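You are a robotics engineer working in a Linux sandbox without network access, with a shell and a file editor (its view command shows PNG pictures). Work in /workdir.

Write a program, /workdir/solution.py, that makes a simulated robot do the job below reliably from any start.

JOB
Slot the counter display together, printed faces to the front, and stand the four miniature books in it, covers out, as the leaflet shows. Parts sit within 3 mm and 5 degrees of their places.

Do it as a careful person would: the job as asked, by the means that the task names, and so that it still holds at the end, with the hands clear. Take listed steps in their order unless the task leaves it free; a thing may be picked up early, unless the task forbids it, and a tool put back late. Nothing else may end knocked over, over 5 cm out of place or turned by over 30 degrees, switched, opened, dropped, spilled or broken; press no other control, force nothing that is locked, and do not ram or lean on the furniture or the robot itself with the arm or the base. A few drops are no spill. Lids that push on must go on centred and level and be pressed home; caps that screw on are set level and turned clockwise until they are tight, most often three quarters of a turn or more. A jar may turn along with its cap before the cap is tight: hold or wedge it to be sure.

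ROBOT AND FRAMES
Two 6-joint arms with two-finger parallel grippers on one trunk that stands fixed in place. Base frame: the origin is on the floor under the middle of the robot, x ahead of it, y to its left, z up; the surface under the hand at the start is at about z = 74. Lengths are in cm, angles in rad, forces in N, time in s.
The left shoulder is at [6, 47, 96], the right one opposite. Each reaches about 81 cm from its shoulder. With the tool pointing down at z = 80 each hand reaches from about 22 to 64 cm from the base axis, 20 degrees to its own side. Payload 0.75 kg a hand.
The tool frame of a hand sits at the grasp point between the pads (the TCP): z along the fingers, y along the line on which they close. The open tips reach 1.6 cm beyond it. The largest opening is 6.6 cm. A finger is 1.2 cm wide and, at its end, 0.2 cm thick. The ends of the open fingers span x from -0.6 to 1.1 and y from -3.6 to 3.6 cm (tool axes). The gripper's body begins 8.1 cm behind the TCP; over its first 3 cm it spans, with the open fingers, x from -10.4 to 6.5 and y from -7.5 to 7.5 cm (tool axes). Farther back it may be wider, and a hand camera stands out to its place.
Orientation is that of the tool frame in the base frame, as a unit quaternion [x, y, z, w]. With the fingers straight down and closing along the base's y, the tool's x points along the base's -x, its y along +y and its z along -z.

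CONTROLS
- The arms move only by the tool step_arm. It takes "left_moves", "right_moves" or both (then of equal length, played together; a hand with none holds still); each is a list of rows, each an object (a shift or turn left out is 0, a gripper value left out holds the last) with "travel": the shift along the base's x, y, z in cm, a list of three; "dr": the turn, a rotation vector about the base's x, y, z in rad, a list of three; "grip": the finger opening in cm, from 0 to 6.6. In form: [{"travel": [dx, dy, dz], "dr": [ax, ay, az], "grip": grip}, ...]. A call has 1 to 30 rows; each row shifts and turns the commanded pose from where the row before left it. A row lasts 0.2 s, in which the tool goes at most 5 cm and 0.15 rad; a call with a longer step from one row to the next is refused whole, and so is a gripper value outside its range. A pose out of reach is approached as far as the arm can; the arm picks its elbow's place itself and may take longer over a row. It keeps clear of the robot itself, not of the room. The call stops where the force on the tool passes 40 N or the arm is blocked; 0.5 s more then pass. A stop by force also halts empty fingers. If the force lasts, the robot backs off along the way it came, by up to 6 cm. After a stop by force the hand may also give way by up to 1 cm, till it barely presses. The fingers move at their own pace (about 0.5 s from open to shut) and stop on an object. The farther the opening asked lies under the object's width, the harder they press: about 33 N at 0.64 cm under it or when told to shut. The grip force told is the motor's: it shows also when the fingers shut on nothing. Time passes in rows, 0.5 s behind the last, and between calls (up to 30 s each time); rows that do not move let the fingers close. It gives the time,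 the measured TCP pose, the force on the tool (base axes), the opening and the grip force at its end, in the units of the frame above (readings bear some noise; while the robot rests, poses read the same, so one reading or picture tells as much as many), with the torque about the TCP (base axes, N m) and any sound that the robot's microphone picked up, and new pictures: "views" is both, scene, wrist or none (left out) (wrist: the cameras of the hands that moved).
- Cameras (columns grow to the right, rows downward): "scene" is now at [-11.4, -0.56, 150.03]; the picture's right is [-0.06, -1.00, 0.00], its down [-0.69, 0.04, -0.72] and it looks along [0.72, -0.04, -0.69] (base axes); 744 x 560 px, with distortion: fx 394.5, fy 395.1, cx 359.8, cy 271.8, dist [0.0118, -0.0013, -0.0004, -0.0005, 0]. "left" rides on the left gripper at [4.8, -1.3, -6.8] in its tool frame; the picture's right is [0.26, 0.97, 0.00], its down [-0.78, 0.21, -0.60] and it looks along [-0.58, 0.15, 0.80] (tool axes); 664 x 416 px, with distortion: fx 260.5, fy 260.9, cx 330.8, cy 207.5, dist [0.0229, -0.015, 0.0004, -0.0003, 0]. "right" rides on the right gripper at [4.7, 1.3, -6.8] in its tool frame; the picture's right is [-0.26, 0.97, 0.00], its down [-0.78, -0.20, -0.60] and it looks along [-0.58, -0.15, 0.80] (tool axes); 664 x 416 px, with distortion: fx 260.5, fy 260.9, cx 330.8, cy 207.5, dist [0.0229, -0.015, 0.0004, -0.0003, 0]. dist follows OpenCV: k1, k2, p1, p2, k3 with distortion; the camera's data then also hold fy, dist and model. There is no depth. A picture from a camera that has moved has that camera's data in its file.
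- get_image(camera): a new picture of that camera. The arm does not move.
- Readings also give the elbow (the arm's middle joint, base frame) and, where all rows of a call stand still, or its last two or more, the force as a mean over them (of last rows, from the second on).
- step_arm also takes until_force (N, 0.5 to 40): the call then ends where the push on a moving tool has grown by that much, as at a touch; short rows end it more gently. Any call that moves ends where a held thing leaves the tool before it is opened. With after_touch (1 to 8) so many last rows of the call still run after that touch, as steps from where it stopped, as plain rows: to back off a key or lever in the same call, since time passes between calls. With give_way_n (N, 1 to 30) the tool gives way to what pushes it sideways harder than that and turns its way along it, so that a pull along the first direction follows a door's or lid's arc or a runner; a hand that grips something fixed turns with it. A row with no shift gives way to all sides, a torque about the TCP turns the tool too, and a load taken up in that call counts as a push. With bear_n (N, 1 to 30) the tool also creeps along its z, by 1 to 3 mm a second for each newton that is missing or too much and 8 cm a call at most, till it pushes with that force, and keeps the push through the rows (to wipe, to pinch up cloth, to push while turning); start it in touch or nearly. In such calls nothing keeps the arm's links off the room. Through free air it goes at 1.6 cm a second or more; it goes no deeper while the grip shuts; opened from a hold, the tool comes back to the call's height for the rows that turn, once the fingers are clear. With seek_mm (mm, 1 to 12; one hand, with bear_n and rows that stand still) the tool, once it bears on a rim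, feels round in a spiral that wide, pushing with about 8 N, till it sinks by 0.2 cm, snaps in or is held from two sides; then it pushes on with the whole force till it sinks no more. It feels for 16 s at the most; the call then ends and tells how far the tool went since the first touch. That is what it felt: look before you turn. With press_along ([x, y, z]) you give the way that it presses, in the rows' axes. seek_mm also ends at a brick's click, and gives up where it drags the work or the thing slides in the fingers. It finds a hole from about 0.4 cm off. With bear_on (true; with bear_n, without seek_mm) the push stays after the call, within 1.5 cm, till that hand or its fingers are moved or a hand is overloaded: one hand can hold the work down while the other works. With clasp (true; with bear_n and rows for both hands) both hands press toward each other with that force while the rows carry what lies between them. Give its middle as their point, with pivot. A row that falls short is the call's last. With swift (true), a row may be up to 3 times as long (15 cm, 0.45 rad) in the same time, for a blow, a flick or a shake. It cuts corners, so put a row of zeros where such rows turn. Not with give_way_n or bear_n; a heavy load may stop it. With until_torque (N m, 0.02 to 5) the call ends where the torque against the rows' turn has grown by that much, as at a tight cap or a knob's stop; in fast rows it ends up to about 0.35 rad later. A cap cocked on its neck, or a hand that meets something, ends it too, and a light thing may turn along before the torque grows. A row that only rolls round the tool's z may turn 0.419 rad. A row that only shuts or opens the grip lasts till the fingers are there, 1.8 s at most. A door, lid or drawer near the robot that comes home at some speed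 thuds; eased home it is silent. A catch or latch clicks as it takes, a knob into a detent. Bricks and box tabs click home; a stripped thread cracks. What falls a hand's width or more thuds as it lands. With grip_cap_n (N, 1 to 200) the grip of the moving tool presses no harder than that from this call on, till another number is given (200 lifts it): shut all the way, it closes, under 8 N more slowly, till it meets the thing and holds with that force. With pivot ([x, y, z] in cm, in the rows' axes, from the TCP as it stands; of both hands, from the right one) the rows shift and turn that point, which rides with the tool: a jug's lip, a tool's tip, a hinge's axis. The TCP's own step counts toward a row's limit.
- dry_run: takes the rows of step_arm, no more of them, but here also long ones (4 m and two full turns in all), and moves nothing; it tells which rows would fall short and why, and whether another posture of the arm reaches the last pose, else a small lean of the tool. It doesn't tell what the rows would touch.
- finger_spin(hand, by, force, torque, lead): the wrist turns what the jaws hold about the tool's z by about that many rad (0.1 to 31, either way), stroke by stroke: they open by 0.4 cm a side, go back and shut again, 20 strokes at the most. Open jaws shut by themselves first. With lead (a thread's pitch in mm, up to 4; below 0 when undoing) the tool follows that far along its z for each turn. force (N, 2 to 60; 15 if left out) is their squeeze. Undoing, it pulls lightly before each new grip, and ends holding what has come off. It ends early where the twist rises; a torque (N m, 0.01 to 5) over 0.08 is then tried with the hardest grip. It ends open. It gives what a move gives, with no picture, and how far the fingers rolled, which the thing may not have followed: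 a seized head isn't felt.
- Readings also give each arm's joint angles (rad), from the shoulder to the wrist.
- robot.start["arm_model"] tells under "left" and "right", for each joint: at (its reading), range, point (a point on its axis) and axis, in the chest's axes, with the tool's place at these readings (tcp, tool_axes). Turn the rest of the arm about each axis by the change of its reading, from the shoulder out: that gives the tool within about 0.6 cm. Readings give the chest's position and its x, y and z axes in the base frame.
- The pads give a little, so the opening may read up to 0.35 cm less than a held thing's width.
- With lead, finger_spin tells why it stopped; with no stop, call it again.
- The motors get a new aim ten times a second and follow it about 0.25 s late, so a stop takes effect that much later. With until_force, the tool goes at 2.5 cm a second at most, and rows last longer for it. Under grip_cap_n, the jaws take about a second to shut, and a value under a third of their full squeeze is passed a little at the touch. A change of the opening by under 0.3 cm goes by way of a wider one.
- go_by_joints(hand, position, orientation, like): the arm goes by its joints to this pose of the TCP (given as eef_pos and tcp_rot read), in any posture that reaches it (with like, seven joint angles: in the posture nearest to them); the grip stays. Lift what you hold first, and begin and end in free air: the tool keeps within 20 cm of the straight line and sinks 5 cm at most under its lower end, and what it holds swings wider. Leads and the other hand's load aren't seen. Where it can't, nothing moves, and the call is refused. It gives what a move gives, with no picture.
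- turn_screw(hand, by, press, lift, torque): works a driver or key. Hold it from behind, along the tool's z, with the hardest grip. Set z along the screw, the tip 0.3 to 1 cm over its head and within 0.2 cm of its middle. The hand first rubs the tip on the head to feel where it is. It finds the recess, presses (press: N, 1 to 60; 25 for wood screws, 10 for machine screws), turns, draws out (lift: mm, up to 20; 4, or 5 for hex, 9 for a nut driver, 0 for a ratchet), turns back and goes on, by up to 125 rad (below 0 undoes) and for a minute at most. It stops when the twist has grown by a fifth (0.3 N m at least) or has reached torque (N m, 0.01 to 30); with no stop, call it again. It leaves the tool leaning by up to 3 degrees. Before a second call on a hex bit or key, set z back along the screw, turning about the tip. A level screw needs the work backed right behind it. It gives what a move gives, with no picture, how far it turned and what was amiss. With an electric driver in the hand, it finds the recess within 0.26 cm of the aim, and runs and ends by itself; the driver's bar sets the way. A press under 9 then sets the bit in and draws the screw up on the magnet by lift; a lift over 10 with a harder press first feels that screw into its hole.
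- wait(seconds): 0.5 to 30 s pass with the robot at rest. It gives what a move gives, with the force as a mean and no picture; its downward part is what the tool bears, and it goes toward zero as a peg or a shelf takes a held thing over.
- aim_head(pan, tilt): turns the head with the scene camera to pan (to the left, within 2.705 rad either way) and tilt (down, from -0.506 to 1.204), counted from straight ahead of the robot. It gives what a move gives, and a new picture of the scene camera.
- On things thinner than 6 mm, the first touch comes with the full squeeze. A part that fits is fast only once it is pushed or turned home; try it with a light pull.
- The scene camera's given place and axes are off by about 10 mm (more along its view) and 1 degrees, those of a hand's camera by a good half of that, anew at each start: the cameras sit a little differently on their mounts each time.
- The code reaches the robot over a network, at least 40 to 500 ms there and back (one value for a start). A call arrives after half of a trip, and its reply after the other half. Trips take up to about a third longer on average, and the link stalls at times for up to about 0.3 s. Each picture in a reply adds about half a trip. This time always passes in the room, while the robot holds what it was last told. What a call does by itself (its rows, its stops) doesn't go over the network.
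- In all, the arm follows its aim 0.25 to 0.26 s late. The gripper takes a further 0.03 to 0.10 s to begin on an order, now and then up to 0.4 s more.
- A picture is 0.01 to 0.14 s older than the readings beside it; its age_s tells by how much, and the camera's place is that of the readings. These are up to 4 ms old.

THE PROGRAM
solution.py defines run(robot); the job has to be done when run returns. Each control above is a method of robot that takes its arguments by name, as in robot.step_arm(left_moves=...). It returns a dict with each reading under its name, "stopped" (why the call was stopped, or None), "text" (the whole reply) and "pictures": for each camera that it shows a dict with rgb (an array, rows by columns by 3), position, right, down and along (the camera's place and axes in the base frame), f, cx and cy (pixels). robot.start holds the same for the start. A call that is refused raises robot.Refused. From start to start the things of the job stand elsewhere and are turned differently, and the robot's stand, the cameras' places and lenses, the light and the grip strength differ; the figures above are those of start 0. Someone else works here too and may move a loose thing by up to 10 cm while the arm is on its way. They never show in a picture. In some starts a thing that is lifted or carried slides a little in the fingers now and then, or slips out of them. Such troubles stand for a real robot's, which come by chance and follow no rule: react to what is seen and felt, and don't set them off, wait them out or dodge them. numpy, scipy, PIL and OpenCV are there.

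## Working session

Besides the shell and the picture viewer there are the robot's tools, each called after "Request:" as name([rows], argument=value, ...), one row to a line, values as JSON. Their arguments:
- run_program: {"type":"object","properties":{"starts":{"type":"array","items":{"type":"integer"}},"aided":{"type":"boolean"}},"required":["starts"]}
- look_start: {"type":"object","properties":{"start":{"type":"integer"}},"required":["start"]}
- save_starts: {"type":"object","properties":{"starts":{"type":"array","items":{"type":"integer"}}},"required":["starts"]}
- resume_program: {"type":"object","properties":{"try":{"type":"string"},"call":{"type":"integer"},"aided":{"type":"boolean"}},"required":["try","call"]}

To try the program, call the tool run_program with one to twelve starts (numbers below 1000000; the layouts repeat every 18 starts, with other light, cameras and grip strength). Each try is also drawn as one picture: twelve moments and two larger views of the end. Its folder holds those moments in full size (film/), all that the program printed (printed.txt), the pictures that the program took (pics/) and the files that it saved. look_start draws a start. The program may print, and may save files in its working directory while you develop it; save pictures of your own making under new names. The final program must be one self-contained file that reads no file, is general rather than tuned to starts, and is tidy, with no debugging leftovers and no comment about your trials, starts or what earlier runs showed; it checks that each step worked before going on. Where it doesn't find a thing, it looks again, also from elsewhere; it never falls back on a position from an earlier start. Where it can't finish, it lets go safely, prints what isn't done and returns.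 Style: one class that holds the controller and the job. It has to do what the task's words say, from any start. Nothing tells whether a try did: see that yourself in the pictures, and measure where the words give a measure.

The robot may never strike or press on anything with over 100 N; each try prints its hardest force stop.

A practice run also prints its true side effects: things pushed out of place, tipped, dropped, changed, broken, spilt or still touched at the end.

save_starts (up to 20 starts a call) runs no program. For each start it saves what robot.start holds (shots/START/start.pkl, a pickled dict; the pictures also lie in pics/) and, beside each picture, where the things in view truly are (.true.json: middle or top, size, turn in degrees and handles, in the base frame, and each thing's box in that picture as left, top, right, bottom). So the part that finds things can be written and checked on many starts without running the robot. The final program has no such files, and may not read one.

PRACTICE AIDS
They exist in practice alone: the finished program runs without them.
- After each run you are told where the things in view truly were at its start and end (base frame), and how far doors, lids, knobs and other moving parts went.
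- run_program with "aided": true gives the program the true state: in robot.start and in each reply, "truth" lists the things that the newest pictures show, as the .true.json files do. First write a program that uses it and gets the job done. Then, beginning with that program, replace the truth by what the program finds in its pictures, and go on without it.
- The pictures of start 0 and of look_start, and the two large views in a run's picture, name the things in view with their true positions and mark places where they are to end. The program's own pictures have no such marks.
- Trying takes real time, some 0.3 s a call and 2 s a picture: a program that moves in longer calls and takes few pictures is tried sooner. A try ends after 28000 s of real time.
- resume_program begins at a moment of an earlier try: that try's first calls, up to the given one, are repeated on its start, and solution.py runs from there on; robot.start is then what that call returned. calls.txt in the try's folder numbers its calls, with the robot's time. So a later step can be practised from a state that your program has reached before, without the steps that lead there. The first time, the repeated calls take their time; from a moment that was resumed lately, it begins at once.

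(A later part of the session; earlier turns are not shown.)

```bash
cd /workdir && cat src/b_vision.py src/c_fit.py
```

```text
# ---------------------------------------------------------------- pictures

def develop(picture):
    """A picture with its lens data, and its colours in the terms of PAINTS."""
    rgb = picture["rgb"].astype(np.float32)
    logs = np.log(rgb + 4)
    mix = np.array([[1 / 3, 1 / 3, 1 / 3], [1, -1, 0], [-0.5, -0.5, 1]], np.float32)
    colours = cv2.transform(logs, mix)
    few = cv2.blur(colours, (5, 5))[2::5, 2::5].reshape(-1, 3)
    bright = few[few[:, 0] > np.percentile(few[:, 0], 55)]
    white = np.zeros(3)
    for reach in (0.2, 0.12, 0.07, 0.05):
        grey = bright[np.hypot(*(bright - white)[:, 1:].T) < reach]
        if len(grey) > 30:
            white = np.array([np.percentile(grey[:, 0], 65), *np.median(grey[:, 1:], 0)])
    return Record(rgb=rgb, colours=colours - white.astype(np.float32), size=np.array(rgb.shape[1::-1]),
                  focal=np.array([picture["f"], picture.get("fy", picture["f"])]),
                  centre=np.array([picture["cx"], picture["cy"]]),
                  dist=np.array(picture.get("dist", np.zeros(5)), float), maps={})


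def camera_pose(picture):
    pose = np.eye(4)
    axes = np.array([picture["right"], picture["down"], picture["along"]], float).T
    pose[:3, :3] = Rotation.from_matrix(axes).as_matrix()
    pose[:3, 3] = picture["position"]
    return pose


def project(view, points):
    """The pixels of points that are given in the camera's axes."""
    flat = points[..., :2] / np.maximum(points[..., 2:], 0.05)
    x, y = flat[..., 0], flat[..., 1]
    square = np.minimum(x * x + y * y, 3.0)
    k1, k2, p1, p2 = view.dist[:4]
    bent = flat * (1 + square * (k1 + k2 * square))[..., None]
    bent[..., 0] += 2 * p1 * np.clip(x * y, -2, 2) + p2 * (square + 2 * np.minimum(x * x, 3))
    bent[..., 1] += 2 * p2 * np.clip(x * y, -2, 2) + p1 * (square + 2 * np.minimum(y * y, 3))
    return bent * view.focal + view.centre


def within(view, pixels, margin):
    return np.all((pixels > margin) & (pixels < view.size - 1 - margin), axis=-1)


def lookup(image, pixels):
    pixels = pixels.astype(np.float32)
    return cv2.remap(image, pixels[..., 0], pixels[..., 1], cv2.INTER_LINEAR, borderMode=cv2.BORDER_REPLICATE)


def hull_mask(view, hulls):
    """Where convex things, given by their corners in the camera's axes, show."""
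    mask = np.zeros(view.size[::-1], np.uint8)
    steps = np.linspace(0, 1, 9)[:, None, None, None]
    for hull in hulls:
        if hull[:, 2].min() < 1:
            hull = (hull[:, None] * steps + hull[None] * (1 - steps)).reshape(-1, 3)
        hull = hull[hull[:, 2] > 0.4]
        if len(hull) > 2:
            outline = cv2.convexHull(np.round(project(view, hull)).astype(np.int32))
            cv2.fillConvexPoly(mask, outline, 1)
    return mask


def cast(bodies, camera, rays):
    """The depth and the expected colour of what rays (x, y, 1) meet first.

    bodies are pairs of a shape and its pose in the camera's axes."""
    up = camera[2, :3]
    slope = rays @ up
    depth = np.where(slope < -1e-3, (TABLE_Z - camera[2, 3]) / np.minimum(slope, -1e-3), 1e4)
    spot = camera[:2, 3] + depth[:, None] * (rays @ camera[:2, :3].T)
    on_table = (spot[:, 0] > 24) & (spot[:, 0] < 90) & (np.abs(spot[:, 1]) < 70)
    colour = np.where(on_table[:, None], PAINTS["table"], PAINTS["room"])
    for shape, pose in bodies:
        quads, normals = carry(pose, shape.quads), shape.normals @ pose[:3, :3].T
        offsets = np.einsum("fi,fi->f", quads[:, 0], normals)
        facing = np.flatnonzero((offsets < 0) & (quads[..., 2].max(1) > 0))
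        chosen = np.arange(len(rays))
        if len(facing) and quads[..., 2].min() > 0.1:
            flat = (quads[..., :2] / quads[..., 2:]).reshape(-1, 2)
            chosen = np.flatnonzero(np.all((rays[:, :2] >= flat.min(0)) & (rays[:, :2] <= flat.max(0)), 1))
        if not len(facing) or not len(chosen):
            continue
        quads = quads[facing]
        walls = np.cross(np.roll(quads, -1, 1), quads).transpose(1, 2, 0)
        ray, face = np.nonzero((rays[chosen] @ walls).min(0) >= 0)
        ray, face = chosen[ray], facing[face]
        far = offsets[face] / np.minimum(np.einsum("ni,ni->n", rays[ray], normals[face]), -1e-9)
        order = np.argsort(-far)
        order = order[far[order] < depth[ray[order]]]
        ray, face = ray[order], face[order]
        depth[ray] = far[order]
        colour[ray] = shape.paints[face]
        colour[ray, 0] -= SHADE * (1 - np.maximum(normals[face] @ up, -0.3))
    return depth, colour


def image_normals(view, points, ways):
    """The normals of edges in the picture, and their pixels for each cm."""
    run = (ways[:, :2] - points[:, :2] / points[:, 2:] * ways[:, 2:]) / points[:, 2:] * view.focal[0]
    pace = np.linalg.norm(run, axis=1) + 1e-6
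    return np.c_[run[:, 1], -run[:, 0]] / pace[:, None], pace


def visible_edges(view, camera, bodies, wanted, pitch):
    """Points on the edges of the wanted bodies that the camera should see.

    They lie about pitch pixels apart and come with the colours that are to be
    expected before and behind the edge."""
    found = []
    for number, name in enumerate(wanted):
        shape, pose = bodies[name]
        points = carry(pose, shape.points)
        normal, pace = image_normals(view, points, shape.ways @ pose[:3, :3].T)
        stride = 2 ** np.clip(np.round(np.log2(pitch / (pace * SPACING))), 0, np.where(shape.printed, 2, 6))
        legible = points @ pose[:3, 1] / (points ** 2).sum(1) * view.focal[0] > 2.5 * view.aside
        keep = ((shape.order % stride == 0) & (legible | ~shape.printed) & (points[:, 2] > 2)
                & within(view, project(view, points), 3))
        found.append([column[keep] for column in (np.full(len(keep), name), shape.line + 1000 * number,
                                                  points, normal, shape.printed)])
    name, line, points, normal, printed = columns = [np.concatenate(column) for column in zip(*found)]
    if len(name):
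        keep = lookup(view.hidden, project(view, points)[:, None])[:, 0] == 0
        keep &= cast(bodies.values(), camera, points / points[:, 2:])[0] > points[:, 2] - 0.03
        name, line, points, normal, printed = (column[keep] for column in columns)
    rays, beside = points / points[:, 2:], np.c_[normal, np.zeros(len(name))] * view.aside / view.focal[0]
    before, behind = np.split(cast(bodies.values(), camera, np.vstack([rays - beside, rays + beside]))[1], 2)
    for owner in np.unique(name[printed]):
        dots = printed & (name == owner)
        behind[dots], before[dots] = (tone(paint, 0) for paint in bodies[owner][0].dot_paints)
    keep = np.linalg.norm((behind - before) * [LIGHT, 1, 1], axis=1) > 0.08
    return Record(name=name[keep], line=line[keep], points=points[keep], normal=normal[keep],
                  before=before[keep], behind=behind[keep])


def edge_scores(view, edges, pixels):
    """How well the picture shows each expected edge at pixels along its normal."""
    weights = np.array([LIGHT, 1, 1], np.float32)
    along_edge = edges.normal[:, None, ::-1] * [1.0, -1.0]
    line = sum(lookup(view.colours, pixels + step * along_edge) for step in (-1, 0, 1)) / 3 * weights
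    line = cv2.blur(line, (3, 1))
    before, behind = line[:, :-8], line[:, 8:]
    want_before, want_behind = ((side * weights).astype(np.float32)[:, None] for side in (edges.before, edges.behind))
    want, rise = want_behind - want_before, behind - before
    size = np.linalg.norm(want, axis=2)
    along = np.maximum((rise * want).sum(2) / size, 0)
    agree = along / (np.linalg.norm(rise, axis=2) + 0.01)
    misfit = (((before - want_before) ** 2).sum(2) + ((behind - want_behind) ** 2).sum(2)) / (0.1 + 0.25 * size) ** 2
    score = np.tanh(along / (0.05 + 0.3 * size)) * agree ** 2 / (1 + (misfit / 3) ** 2)
    return score * (lookup(view.hidden, pixels[:, 4:-4]) == 0)


def finger_edges(view, tool, hand):
    """Points on the outline of the camera's own fingers, with outward normals."""
    points, ways, inner, line = finger_shape(view.gap)
    points = carry(tool, points)
    normal, _ = image_normals(view, points, ways @ tool[:3, :3].T)
    outward = project(view, points) - project(view, carry(tool, inner))
    normal *= np.sign((outward * normal).sum(1))[:, None]
    return Record(name=np.full(len(points), hand), line=line, points=points, normal=normal)


def finger_scores(view, edges, pixels):
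    """How well a black finger ends at pixels along each normal."""
    line = cv2.blur(lookup(view.colours, pixels), (3, 1))
    before, behind = line[:, :-8], line[:, 8:]
    black = (before[..., 0] < -0.9) & (np.linalg.norm(before[..., 1:], axis=2) < 0.3)
    return black * np.tanh(np.maximum(behind[..., 0] - np.maximum(before[..., 0], -1.7), 0) / 0.6)


def edge_peaks(view, pixels, steps, score):
    """The places where the colour changes most steeply, with their scores."""
    raw = cv2.blur(lookup(view.rgb, pixels), (3, 1))
    steep = np.linalg.norm(raw[:, 5:-3] - raw[:, 3:-5], axis=2)
    left, middle, right = steep[:, :-2], steep[:, 1:-1], steep[:, 2:]
    fine = 0.5 * (left - right) / np.minimum(left - 2 * middle + right, -1e-3)
    places = steps[1:-1] + (steps[1] - steps[0]) * np.clip(fine, -0.5, 0.5)
    worth = score[:, 1:-1] * (middle > left) * (middle >= right) * middle / (middle + 2)
    best = np.argsort(-worth, axis=1)[:, :4]
    return np.take_along_axis(places, best, 1), np.take_along_axis(worth, best, 1)


def edge_pull(view, camera, points, normal):
    """Pixels along the normal for each cm that points move along the base's axes."""
    sideways = normal * view.focal / points[:, 2:]
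    inward = -(sideways * points[:, :2]).sum(1) / points[:, 2]
    return np.c_[sideways, inward] @ camera[:3, :3].T


# ---------------------------------------------------------------- fitting

def frame(pose, parent=None, shape=None):
    return Record(pose=pose, parent=parent, shape=shape)


def lineage(frames, name):
    return [] if name is None else [name] + lineage(frames, frames[name].parent)


def placed(frames, name):
    """The pose of a frame in the base's axes."""
    return np.eye(4) if name is None else placed(frames, frames[name].parent) @ frames[name].pose


def attach(frames, name, parent):
    frames[name].pose = inverse(placed(frames, parent)) @ placed(frames, name)
    frames[name].parent = parent


def slopes_of(frames, view, edges, free):
    """Pixels that each edge point moves along its normal with the free frames."""
    camera = placed(frames, view.camera)
    pull, spots = edge_pull(view, camera, edges.points, edges.normal), carry(camera, edges.points)
    names, owner = np.unique(edges.name, return_inverse=True)
    slopes = [np.zeros((len(pull), 0))]
    for name in free:
        pose = placed(frames, name)
        moved = np.array([name in lineage(frames, other) for other in names], float)[owner]
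        moved -= name in lineage(frames, view.camera)
        slopes += [part @ pose[:3, :3] * moved[:, None] for part in (pull, np.cross(spots - pose[:3, 3], pull))]
    return np.hstack(slopes)


def measure(frames, view, wanted, free, doubt, pitch):
    """Looks for the edges of the wanted things in one picture.

    doubt is a square root of the covariance of the free frames.  Where a hand
    is what is wanted, it is the outline of the camera's own fingers."""
    camera = placed(frames, view.camera)
    if wanted[0] in HANDS:
        edges, scores = finger_edges(view, inverse(frames[view.camera].pose), wanted[0]), finger_scores
    else:
        bodies = {name: (part.shape, inverse(camera) @ placed(frames, name)) for name, part in frames.items() if part.shape}
        edges, scores = visible_edges(view, camera, bodies, wanted, pitch), edge_scores
    if not len(edges.name):
        return None
    slopes = slopes_of(frames, view, edges, free)
    reach = np.clip(2.5 * np.percentile(np.linalg.norm(slopes @ doubt, axis=1), 90) + 3, 4, 80)
    steps = np.arange(-np.ceil(3 * reach / view.aside) - 4, np.ceil(3 * reach / view.aside) + 5) * view.aside / 3
    pixels = project(view, edges.points)[:, None] + steps[:, None] * edges.normal[:, None]
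    score = scores(view, edges, pixels) * within(view, pixels[:, 4:-4], 1)
    places, worth = edge_peaks(view, pixels, steps[4:-4], score)
    _, line, count = np.unique(edges.line, return_inverse=True, return_counts=True)
    return Record(name=edges.name, slopes=slopes, steps=steps[4:-4], score=score, places=places,
                  worth=worth, weight=1 / np.sqrt(1 + count[line] / 4), edges=edges, view=view)


def rough_step(sights, step, offset, doubt, random):
    """Adds to a step, within doubt, what puts most edge points on edges, by ever narrower sampling."""
    rows = [np.abs(sight.slopes @ doubt).max(1) > 0.1 for sight in sights]
    parts = [(sight.slopes[chosen], sight.score[chosen].astype(np.float32), sight.weight[chosen], sight.steps)
             for sight, chosen in zip(sights, rows) if chosen.any()]
    if not parts:
        return step
    _, sizes, modes = np.linalg.svd(np.vstack([part[0] for part in parts]) @ doubt, full_matrices=False)
    modes = modes[sizes / np.sqrt(sum(map(np.sum, rows))) > 0.25]
    if not len(modes):
        return step
    doubt = doubt @ modes.T

    def merit(draws, root):
        total = -0.5 * ((draws + offset @ modes.T) ** 2).sum(1)
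        for slopes, score, weight, steps in parts:
            stride = steps[1] - steps[0]
            blur = np.clip(0.3 * np.median(np.linalg.norm(slopes @ doubt @ root, axis=1)), 0.7, 5) / stride
            wide = cv2.GaussianBlur(cv2.dilate(score, np.ones((1, 2 * int(blur) + 1))), (6 * int(blur) + 3, 1), blur)
            columns = ((slopes @ doubt @ draws.T + (slopes @ step - steps[0])[:, None]) / stride).astype(np.float32)
            lines = np.repeat(np.arange(len(score), dtype=np.float32)[:, None], len(draws), 1)
            total += weight @ cv2.remap(wide, columns, lines, cv2.INTER_LINEAR)
        return total

    ends = [np.zeros(len(modes))]
    for width in (1.4, 0.9, 0.4):
        mean, root = ends[0], np.eye(len(modes)) * width
        for _ in range(3 + len(modes)):
            draws = mean + random.standard_normal((40 + 50 * len(modes), len(modes))) @ root.T
            draws[0] = mean
            best = draws[np.argsort(-merit(draws, root))[:6 + 3 * len(modes)]]
            mean = best[:len(best) // 2].mean(0)
            root = np.linalg.cholesky(0.8 * np.cov(best.T).reshape(len(modes), -1) + 0.2 * root @ root.T)
        ends.append(mean)
    return step + doubt @ ends[np.argmax(merit(np.array(ends), 0 * root))]


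def fine_step(sights, offset, sigma, widths):
    """The least-squares step onto the nearest edges, and its covariance."""
    slopes, places, worth, weight = (np.concatenate([getattr(sight, key) for sight in sights])
                                     for key in ("slopes", "places", "worth", "weight"))
    slopes = slopes * sigma
    step = np.zeros(len(sigma))
    for width in widths:
        share = worth * np.exp(-0.5 * ((places - (slopes @ step)[:, None]) / width) ** 2)
        share /= share.sum(1, keepdims=True) + 0.08
        trust = (share * worth).sum(1) * weight ** 2 / (0.6 * width) ** 2
        aim = (share * places).sum(1) / (share.sum(1) + 1e-9)
        normal = slopes.T @ (slopes * trust[:, None]) + np.eye(len(sigma))
        step = np.linalg.solve(normal, slopes.T @ (trust * aim) - offset)
    return step * sigma, np.linalg.inv(normal) * np.outer(sigma, sigma)


def fit(frames, views, wanted, free, rough=(1.0, 0.4), pitch=7):
    """Moves the free frames till the wanted things lie on their edges in the pictures.

    free gives each frame's standard deviations about its own axes.  The result
    tells for each thing how many edge points should show, and what share does."""
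    sigma = np.concatenate([np.maximum(free[name], 1e-6) for name in free])
    first = {name: frames[name].pose for name in free}
    moved, covariance = np.zeros(len(sigma)), np.diag(sigma ** 2)
    random = np.random.default_rng(0)
    stages = list(rough) + [(2.0, 1.6, 1.3, 1.1), (1.2, 1.0, 0.8, 0.8), (0.8, 0.7, 0.7)]
    for stage in stages:
        doubt = np.diag(sigma) * (stage if np.isscalar(stage) else 0)
        sights = [measure(frames, view, wanted, free, doubt, pitch * (1.5 if np.isscalar(stage) else 1)) for view in views]
        sights = [sight for sight in sights if sight]
        if not sights:
            return Record(count=dict.fromkeys(wanted, 0), share=dict.fromkeys(wanted, 0.0), sigma=dict(free), sights=[])
        if np.isscalar(stage):
            step = np.zeros(len(sigma))
            for own in np.arange(len(sigma)).reshape(-1, 6):
                step = rough_step(sights, step, (moved / sigma)[own] * stage, doubt[:, own], random)
        else:
            step, covariance = fine_step(sights, moved / sigma, sigma, stage)
        moved += step
        for name, six in zip(free, moved.reshape(-1, 6)):
            frames[name].pose = first[name] @ twist(six)
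    name = np.concatenate([sight.name for sight in sights])
    found = np.concatenate([(sight.worth * (np.abs(sight.places - (sight.slopes @ step)[:, None]) < 1.3)).max(1)
                            for sight in sights])
    return Record(count={key: int((name == key).sum()) for key in wanted},
                  share={key: float(np.minimum(found[name == key] / 0.4, 1).sum() / max((name == key).sum(), 1)) for key in wanted},
                  sigma=dict(zip(free, np.sqrt(np.diag(covariance)).reshape(-1, 6))), sights=sights)
```

```bash
cd /workdir && cat src/d_arm.py src/e_search.py src/f_plan.py
```

```text
# ---------------------------------------------------------------- arms

MOTORS = [0, 1, 3, 4, 5, 6]


def forward(arm, angles):
    """The tool's poses, and the poses of the six links, for rows of joint angles."""
    angles = np.atleast_2d(angles)
    pose, links = np.eye(4), []
    for axis, point, angle in zip(arm.axes, arm.points, angles.T):
        step = np.tile(np.eye(4), (len(angle), 1, 1))
        step[:, :3, :3] = Rotation.from_rotvec(np.outer(angle, axis)).as_matrix()
        step[:, :3, 3] = point - step[:, :3, :3] @ point
        pose = pose @ step
        links.append(pose)
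    return pose @ arm.tool, links


def make_arm(model, chest):
    """The arm's geometry with all joints at zero."""
    axes = np.array(model["axis"], float)[MOTORS]
    tool = shift(*np.add(model["tcp"], chest))
    tool[:3, :3] = Rotation.from_matrix(np.transpose(model["tool_axes"])).as_matrix()
    arm = Record(axes=axes / np.linalg.norm(axes, axis=1, keepdims=True), tool=tool,
                 points=np.array(model["point"], float)[MOTORS] + chest)
    tools, links = forward(arm, -np.array(model["at"])[MOTORS])
    return Record(tool=tools[0], limits=np.array(model["range"])[MOTORS],
                  axes=np.array([link[0, :3, :3] @ axis for link, axis in zip(links, arm.axes)]),
                  points=np.array([carry(link[0], point) for link, point in zip(links, arm.points)]))


def backward(arm, poses):
    """Joint angles for poses of the tool, and how far (cm) they are from any limit."""
    poses = np.reshape(poses, (-1, 4, 4))
    shoulder, elbow, wrist = arm.points[[1, 2, 4]]
    ahead = np.append((wrist - shoulder)[:2], 0) / np.hypot(*(wrist - shoulder)[:2])
    left = np.cross([0, 0, 1], ahead)
    upper, fore = (complex(part @ ahead, part[2]) for part in (elbow - shoulder, wrist - elbow))
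    to = poses[:, :3] @ np.append(carry(inverse(arm.tool), wrist), 1) - shoulder
    far = np.linalg.norm(to, axis=1)
    bend = -np.arccos(np.clip((far ** 2 - abs(upper) ** 2 - abs(fore) ** 2) / (2 * abs(upper * fore)), -1, 1))
    rise = np.arcsin(to[:, 2] / far) - np.angle(abs(upper) + abs(fore) * np.exp(1j * bend))
    angles = np.zeros((len(poses), 6))
    angles[:, 0] = np.arctan2(to @ left, to @ ahead) * np.sign(arm.axes[0, 2])
    angles[:, 1] = (np.angle(upper) - rise) * np.sign(arm.axes[1] @ left)
    angles[:, 2] = (np.angle(fore / upper) - bend) * np.sign(arm.axes[2] @ left)
    basis = np.c_[np.cross(arm.axes[4], arm.axes[3]), arm.axes[4], arm.axes[3]]
    rest = basis.T @ forward(arm, angles)[1][2][:, :3, :3].transpose(0, 2, 1) @ poses[:, :3, :3] @ arm.tool[:3, :3].T @ basis
    angles[:, 3] = np.arctan2(rest[:, 1, 2], rest[:, 0, 2])
    angles[:, 4] = np.arccos(np.clip(rest[:, 2, 2], -1, 1))
    angles[:, 5] = np.arctan2(rest[:, 2, 1], -rest[:, 2, 0]) * np.sign(arm.axes[5] @ arm.axes[3])
    low = np.maximum(arm.limits[:, 0], [-9, -9, -9, -1.9, 0.2, -9])
    high = np.minimum(arm.limits[:, 1], [9, 9, 9, 1.9, 9, 9])
    room = 25 * np.minimum(angles - low, high - angles).min(1)
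    return angles, np.minimum(room, abs(upper) + abs(fore) - far)


def jacobian(arm, angles):
    """How the tool shifts and turns, in the base's axes, with each joint."""
    tools, links = forward(arm, angles)
    axes = np.array([link[0, :3, :3] @ axis for link, axis in zip(links, arm.axes)])
    points = np.array([carry(link[0], point) for link, point in zip(links, arm.points)])
    return np.vstack([np.cross(axes, tools[0, :3, 3] - points).T, axes.T])


def friction(arm, angles):
    """For rows of angles, what each joint's aim needs against sag, and half the span in which friction holds it."""
    wrist = forward(arm, angles)[1][2][:, :2] @ np.append(arm.points[4], 1)
    lever = np.outer(np.linalg.norm(wrist - arm.points[1, :2], axis=1), [0, 1, 0, 0, 0, 0])
    return (([0, 0, -9, 0, 2, 0] - 0.41 * lever) / 1000,
            np.maximum([2.5, -2.5, 7, 3, 4, 2.5] + 0.36 * lever, 2.5) / 1000)


def difference(pose, other):
    """The shift and turn, in the base's axes, that take the other pose to this one."""
    return np.concatenate([pose[:3, 3] - other[:3, 3], rotvec(pose[:3, :3] @ other[:3, :3].T)])


def displaced(poses, six):
    """Poses shifted, and turned about their own origins, in the base's axes."""
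    poses = np.array(poses)
    poses[..., :3, :3] = twist(six)[:3, :3] @ poses[..., :3, :3]
    poses[..., :3, 3] += six[:3]
    return poses


def line(start, end, pace):
    """Poses along a straight line, its start left out, at most pace (cm) apart."""
    six = difference(end, start)
    count = int(max(np.linalg.norm(six[:3]), 25 * np.linalg.norm(six[3:])) / pace) + 1
    return np.array([displaced(start, six * (step + 1) / count) for step in range(count)])


def limb_boxes(arm, angles):
    """Boxes, as pose and two corners, around the upper arm and the forearm."""
    links = forward(arm, angles)[1]
    boxes = []
    for link, start, end, thick in ((1, 1, 2, 5.0), (2, 2, 4, 3.5)):
        along = arm.points[end] - arm.points[start]
        length = np.linalg.norm(along)
        pose = shift(*arm.points[start])
        pose[:3, :3] = np.c_[along / length, arm.axes[1], np.cross(along / length, arm.axes[1])]
        boxes.append((links[link][0] @ pose, np.array([-3, -4, -thick]), np.array([length + 2, 4, thick])))
    return boxes


def box_corners(box):
    pose, low, high = box
    return carry(pose, corners(*zip(low, high)))


def box_distance(points, box):
    """How far points lie outside a box; below zero inside."""
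    pose, low, high = box
    beyond = np.abs((points - carry(pose, (low + high) / 2)) @ pose[:3, :3]) - (high - low) / 2
    return np.linalg.norm(np.maximum(beyond, 0), axis=-1) + np.minimum(beyond.max(-1), 0)


def box_skin(low, high, pitch):
    """Points all over the faces of a box."""
    points = corners(*(np.linspace(a, b, int((b - a) / pitch) + 2) for a, b in zip(low, high)))
    return points[np.any(np.isclose(points, low) | np.isclose(points, high), axis=1)]


# ---------------------------------------------------------------- searching

def likeness(colours, want):
    """From 0 to 1, how well colours go with an expected one."""
    slack = 0.035 + 0.22 * np.hypot(want[1], want[2])
    return np.exp(-0.5 * (((colours - want) / [0.5, slack, slack]) ** 2).sum(-1))


def paint_map(view, paint, up):
    """For each pixel, what speaks for or against a face with this paint."""
    if (paint, up) not in view.maps:
        alike = likeness(view.colours, np.array(paint) - [SHADE * (1 - up), 0, 0])
        bare = np.exp(-0.5 * (view.colours[..., 1:] ** 2).sum(2) / 0.035 ** 2)
        worth = 0.35 if paint == PAINTS["pages"] else 1.0
        score = worth * np.minimum(1.5 * alike, 1) - (1 - alike) * (0.2 + 0.8 * bare)
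        view.maps[paint, up] = np.pad(np.where(view.hidden, 0, score), 1).astype(np.float32)
    return view.maps[paint, up]


def skin(pieces, count):
    """Points spread over shapes at their poses, with their normals and paints."""
    quads = np.vstack([carry(pose, shape.quads) for shape, pose in pieces])
    normals = np.vstack([shape.normals @ pose[:3, :3].T for shape, pose in pieces])
    paints = np.vstack([shape.paints for shape, _ in pieces])
    areas = np.concatenate([shape.areas for shape, _ in pieces])
    face = np.searchsorted(np.cumsum(areas), (np.arange(count) + 0.5) / count * areas.sum())
    u, v = (np.outer([0.7549, 0.5698], np.arange(count)) % 1)[..., None]
    a, b, c, d = quads[face].transpose(1, 0, 2)
    return (a + u * (b - a)) * (1 - v) + (d + u * (c - d)) * v, normals[face], paints[face]


def colour_match(view, camera, surface, stance, spots):
    """How well a picture shows a surface's colours, in this stance, at each of the spots."""
    points, normals, paints = surface
    normals, back = normals @ stance[:3, :3].T, inverse(camera)
    kinds, kind = np.unique(np.c_[paints, normals[:, 2] > 0.6], axis=0, return_inverse=True)
    total = np.zeros(len(spots))
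    for number, (*paint, up) in enumerate(kinds):
        chosen = (kind.ravel() == number) & (normals[:, 2] > -0.6)
        seen = (carry(back, spots)[:, None] + carry(stance, points[chosen]) @ camera[:3, :3]).astype(np.float32)
        weight = -np.einsum("spi,pi->sp", seen, normals[chosen] @ camera[:3, :3]) / np.linalg.norm(seen, axis=2)
        pixels = seen[..., :2] / np.maximum(seen[..., 2:], 0.1) * view.focal + view.centre + 1.5
        column, row = np.clip(pixels, 0, view.size + 1).astype(int).transpose(2, 0, 1)
        total += (paint_map(view, tuple(paint), up)[row, column] * np.maximum(weight, 0)).sum(1)
    return 4 * total / len(points)


def search(frames, views, pieces, stances, xs, ys, height):
    """The best few places for a group of shapes, as matches and poses.

    Each of the stances is tried all over the ranges of x and y, raised by what
    the function height gives for the ground there."""
    surface = skin(pieces, 240 * min(len(pieces), 2))
    shape = pieces[0][0]
    pitch = min(1.2, np.sort(shape.high - shape.low)[1] / 8)

    def matches(spots, stances):
        spots[:, 2] = height(spots)
        return np.array([sum(colour_match(view, placed(frames, view.camera), surface, stance, spots) for view in views)
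                         for stance in stances]) / len(views)

    spots = corners(np.arange(*xs, 3 * pitch), np.arange(*ys, 3 * pitch), [0])
    spots = spots[np.argsort(-matches(spots, stances[::max(1, len(stances) // 4)]).max(0))[:16]]
    spots = (spots[:, None] + corners([-pitch, 0, pitch], [-pitch, 0, pitch], [0])).reshape(-1, 3)
    match = matches(spots, stances)
    best = []
    for stance, spot in zip(*np.unravel_index(np.argsort(-match, axis=None)[:400], match.shape)):
        pose = shift(*spots[spot]) @ stances[stance]
        box = carry(pose, corners(*zip(shape.low, shape.high)))
        if len(best) < 4 and all(np.linalg.norm(box[:, None] - other, axis=2).min(1).max() > 2 * pitch for *_, other in best):
            best.append((match[stance, spot], pose, box))
    return [entry[:2] for entry in best]


def facing_vote(frames, view, name):
    """Above zero where a thing's marks show it as it is, below where it is half a turn off."""
    camera = placed(frames, view.camera)
    bodies = {key: (part.shape, inverse(camera) @ placed(frames, key)) for key, part in frames.items() if part.shape}
    spots, normal, *paints = frames[name].shape.marks
    vote = 0.0
    for sign, pose in ((1, bodies[name][1]), (-1, bodies[name][1] @ turn(z=180))):
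        points = carry(pose, spots)
        pixels = project(view, points)
        open_by = -(pose[:3, :3] @ normal) @ points.T / (points ** 2).sum(1) * view.focal[0]
        shown = (within(view, pixels, 3) & (points[:, 2] > 2) & (open_by > 1.2)
                 & (lookup(view.hidden, pixels[:, None])[:, 0] == 0))
        if shown.any():
            points, pixels = points[shown], pixels[shown]
            clear = cast(bodies.values(), camera, points / points[:, 2:])[0] > points[:, 2] - 0.1
            colours = lookup(view.colours, pixels[:, None])[:, 0]
            first, second = (np.linalg.norm((colours - tone(paint, 0)) * [LIGHT, 1, 1], axis=1) for paint in paints)
            leaning = (second - first) / (first + second)
            vote += sign * (leaning * clear * np.minimum(open_by[shown] / 3, 2)).sum() / len(spots)
    return vote


# ---------------------------------------------------------------- the display

DOWN = turn(y=180)
TIP = 1.73
SIDES = ("left side", "right side")
CROSSES = ("back", "middle", "lip")
CARDS = SIDES + CROSSES + ("header",)
HOLDERS = ("cross holder", "side holder")
STANDS = HOLDERS + ("plinth",)
RANGES = {"cross holder": (-60, 0), "side holder": (-5, 52), "plinth": (-40, 40)}
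ORDER = SIDES + ("step",) + CROSSES + ("header",) + BOOKS

# Where the cards wait, in their holder's axes.
RACKS = {
    "left side": ("side holder", shift(3.5, 6, BOARD) @ turn(z=90)),
    "right side": ("side holder", shift(-3.5, 6, BOARD) @ turn(z=90)),
    "lip": ("cross holder", shift(0, -13, BOARD)),
    "header": ("cross holder", shift(0, 0.5, BOARD)),
    "middle": ("cross holder", shift(0, 6.8, BOARD)),
    "back": ("cross holder", shift(0, 12.2, BOARD)),
}
SHELF = shift(0, -6.5, BOARD)

# Where the leaflet puts each part, in the plinth's axes.
SEATS = {
    "left side": shift(-7.5, 0, 0.6) @ turn(z=90), "right side": shift(7.5, 0, 0.6) @ turn(z=90),
    "step": shift(0, 1.5, 2), "back": shift(0, 3.8, 2), "middle": shift(0, -0.8, 2), "lip": shift(0, -4.55, 2),
    "header": shift(0, 3.8, 17),
    "red": shift(-3.6, 1.5, 8), "green": shift(3.6, 1.5, 8),
    "yellow": shift(-3.6, -2.67, 2), "blue": shift(3.6, -2.67, 2),
}

# The heights over its seat at which each part comes to a narrow place.
GATES = {"left side": (1.4,), "right side": (1.4,), "step": (13.4,),
         "back": (14.0, 8.5, 5.8), "middle": (7.95, 6.0, 4.55, 3.4), "lip": (3.6, 1.8),
         "header": (2.0,), "red": (2.8,), "green": (2.8,), "yellow": (3.6,), "blue": (3.6,)}

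# How closely each part is lined up before it goes in, along and across.
SLACKS = {**dict.fromkeys(SIDES, (0.13, 0.08)), "step": (0.1, 0.12), **dict.fromkeys(CROSSES, (0.11, 0.09)),
          "header": (0.15, 0.07), **dict.fromkeys(BOOKS, (0.15, 0.2))}

# How high over its seat a part may be let go, where the hand has no room lower down.
DROPS = {"middle": 1.5}

# The fingers' opening for taking each part, and for letting it go.
OPENINGS = {**dict.fromkeys(CARDS, (2.2, 1.2)), **dict.fromkeys(SIDES, (2.2, 2.2)),
            **dict.fromkeys(BOOKS, (6.6, 6.1)), "step": (6.2, 5.0)}
APPROACH = 5.0
WORK_YAW = -135

# How far poses may be off before a picture is looked at.
HAND_DOUBT = spread(0.25, 0.25, 0.25, 0.6, 0.6, 0.6)
STAND_DOUBT = spread(0.35, 0.35, 0.01, 0.03, 0.03, 1.3)
SMALL_DOUBT = spread(0.4, 0.4, 0.02, 0.1, 0.1, 4)
RACK_DOUBT = spread(0.3, 0.06, 0.02, 2.5, 0.1, 0.5)
SEAT_DOUBT = spread(0.08, 0.03, 0.05, 1.5, 0.2, 0.2)
HOLD_DOUBT = spread(0.25, 0.05, 0.25, 1.5, 2.5, 1.5)


def pinch(tip, tilt, flip, lean=0.0, across=0.0):
    """The tool's pose on a part, with the fingertips at tip.

    The fingers close along the part's y, turned by across about z.  tilt takes
    the hand to the side in the fingers' plane, and lean takes it out of that plane."""
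    return shift(*tip) @ turn(z=across) @ turn(x=lean) @ turn(y=tilt) @ DOWN @ turn(z=180 * flip) @ shift(z=-TIP)


def grasps(name, shape, tilts=(25, 30, 35, 45, 55)):
    """The ways to hold a part, each with its cost, the tool's pose for taking it and that for carrying it.

    A card that is taken with a lean straightens up between the fingers."""
    top = shape.high[2]
    if name in SIDES:
        ways = [(abs(tilt) / 25, (3.2 - tilt / 80, 0, 11.2), tilt, 0, 0) for tilt in range(-50, 11, 10)]
    elif name in BOOKS:
        ways = [(abs(tilt - tilts[2]) / 20, (0, 0.1, top - 1.5), tilt, 0, -90) for tilt in tilts]
    elif name == "step":
        ways = [(tilt / 25 + abs(x) / 3, (x, 0, top - 1.6), tilt, 0, 0) for tilt in (0, 10, 20, 30) for x in (0, -2, -4)]
    else:
        ways = [(tilt / 30 + abs(x) / 3 + lean / 3, (x, 0, top - (2.2 if top > 10 and lean < 6 else 1.4)), tilt, lean, 0)
                for tilt in (0, 10, 20, 30, 45, 60) for x in (0, -3, 3, 6) for lean in ((0, 5, 10, 15) if top > 8 else (0,))]
    return sorted([(cost + flip / 3, pinch(tip, tilt, flip, lean, across), pinch(tip, tilt, flip, 0, across))
                   for cost, tip, tilt, lean, across in ways for flip in (0, 1)], key=lambda way: way[0])


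def finger_skin(gap):
    """Points along the fingers' edges, in the tool's axes."""
    points = []
    for sign in (1, -1):
        blade, root = finger_points(gap, sign)
        share = np.linspace(0, 1, 7)[:, None, None]
        points += [(blade[:4] * (1 - share) + blade[[4, 6, 5, 7]] * share).reshape(-1, 3), root]
    return np.vstack(points)


HAND_SKIN = np.vstack([box_skin(low, high, 2.2) for low, high in HAND_BOXES])


def clearance(poses, points, boxes, floor=TABLE_Z):
    """For each pose, how near points that ride on it come to the boxes or the floor."""
    poses = np.reshape(poses, (-1, 4, 4))
    spots = (points @ poses[:, :3, :3].transpose(0, 2, 1) + poses[:, None, :3, 3]).astype(np.float32)
    middles = spots.mean(1)
    radius = np.linalg.norm(spots[0] - middles[0], axis=1).max()
    least = np.minimum(spots[..., 2].min(1) - floor, 7.5)
    for box in boxes:
        near = box_distance(middles, box) < radius + least
        if near.any():
            least[near] = np.minimum(least[near], box_distance(spots[near], box).min(1))
    return least


def joint_line(arm, start, end, pace):
    """Joint angles along a straight line in joint space, eased at both ends, its start left out."""
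    poses = forward(arm, np.linspace(start, end, 7))[0]
    steps = np.abs([difference(b, a) for a, b in zip(poses, poses[1:])])
    length = 6 * max(np.linalg.norm(steps[:, :3], axis=1).max(), 28 * np.linalg.norm(steps[:, 3:], axis=1).max())
    count = int(max(length, 20 * np.abs(end - start).max()) / pace) + 3
    speeds = np.minimum(np.minimum(np.arange(count), np.arange(count)[::-1]) * 0.4 + 0.3, 1)
    return start + np.outer(np.cumsum(speeds) / speeds.sum(), end - start)
```

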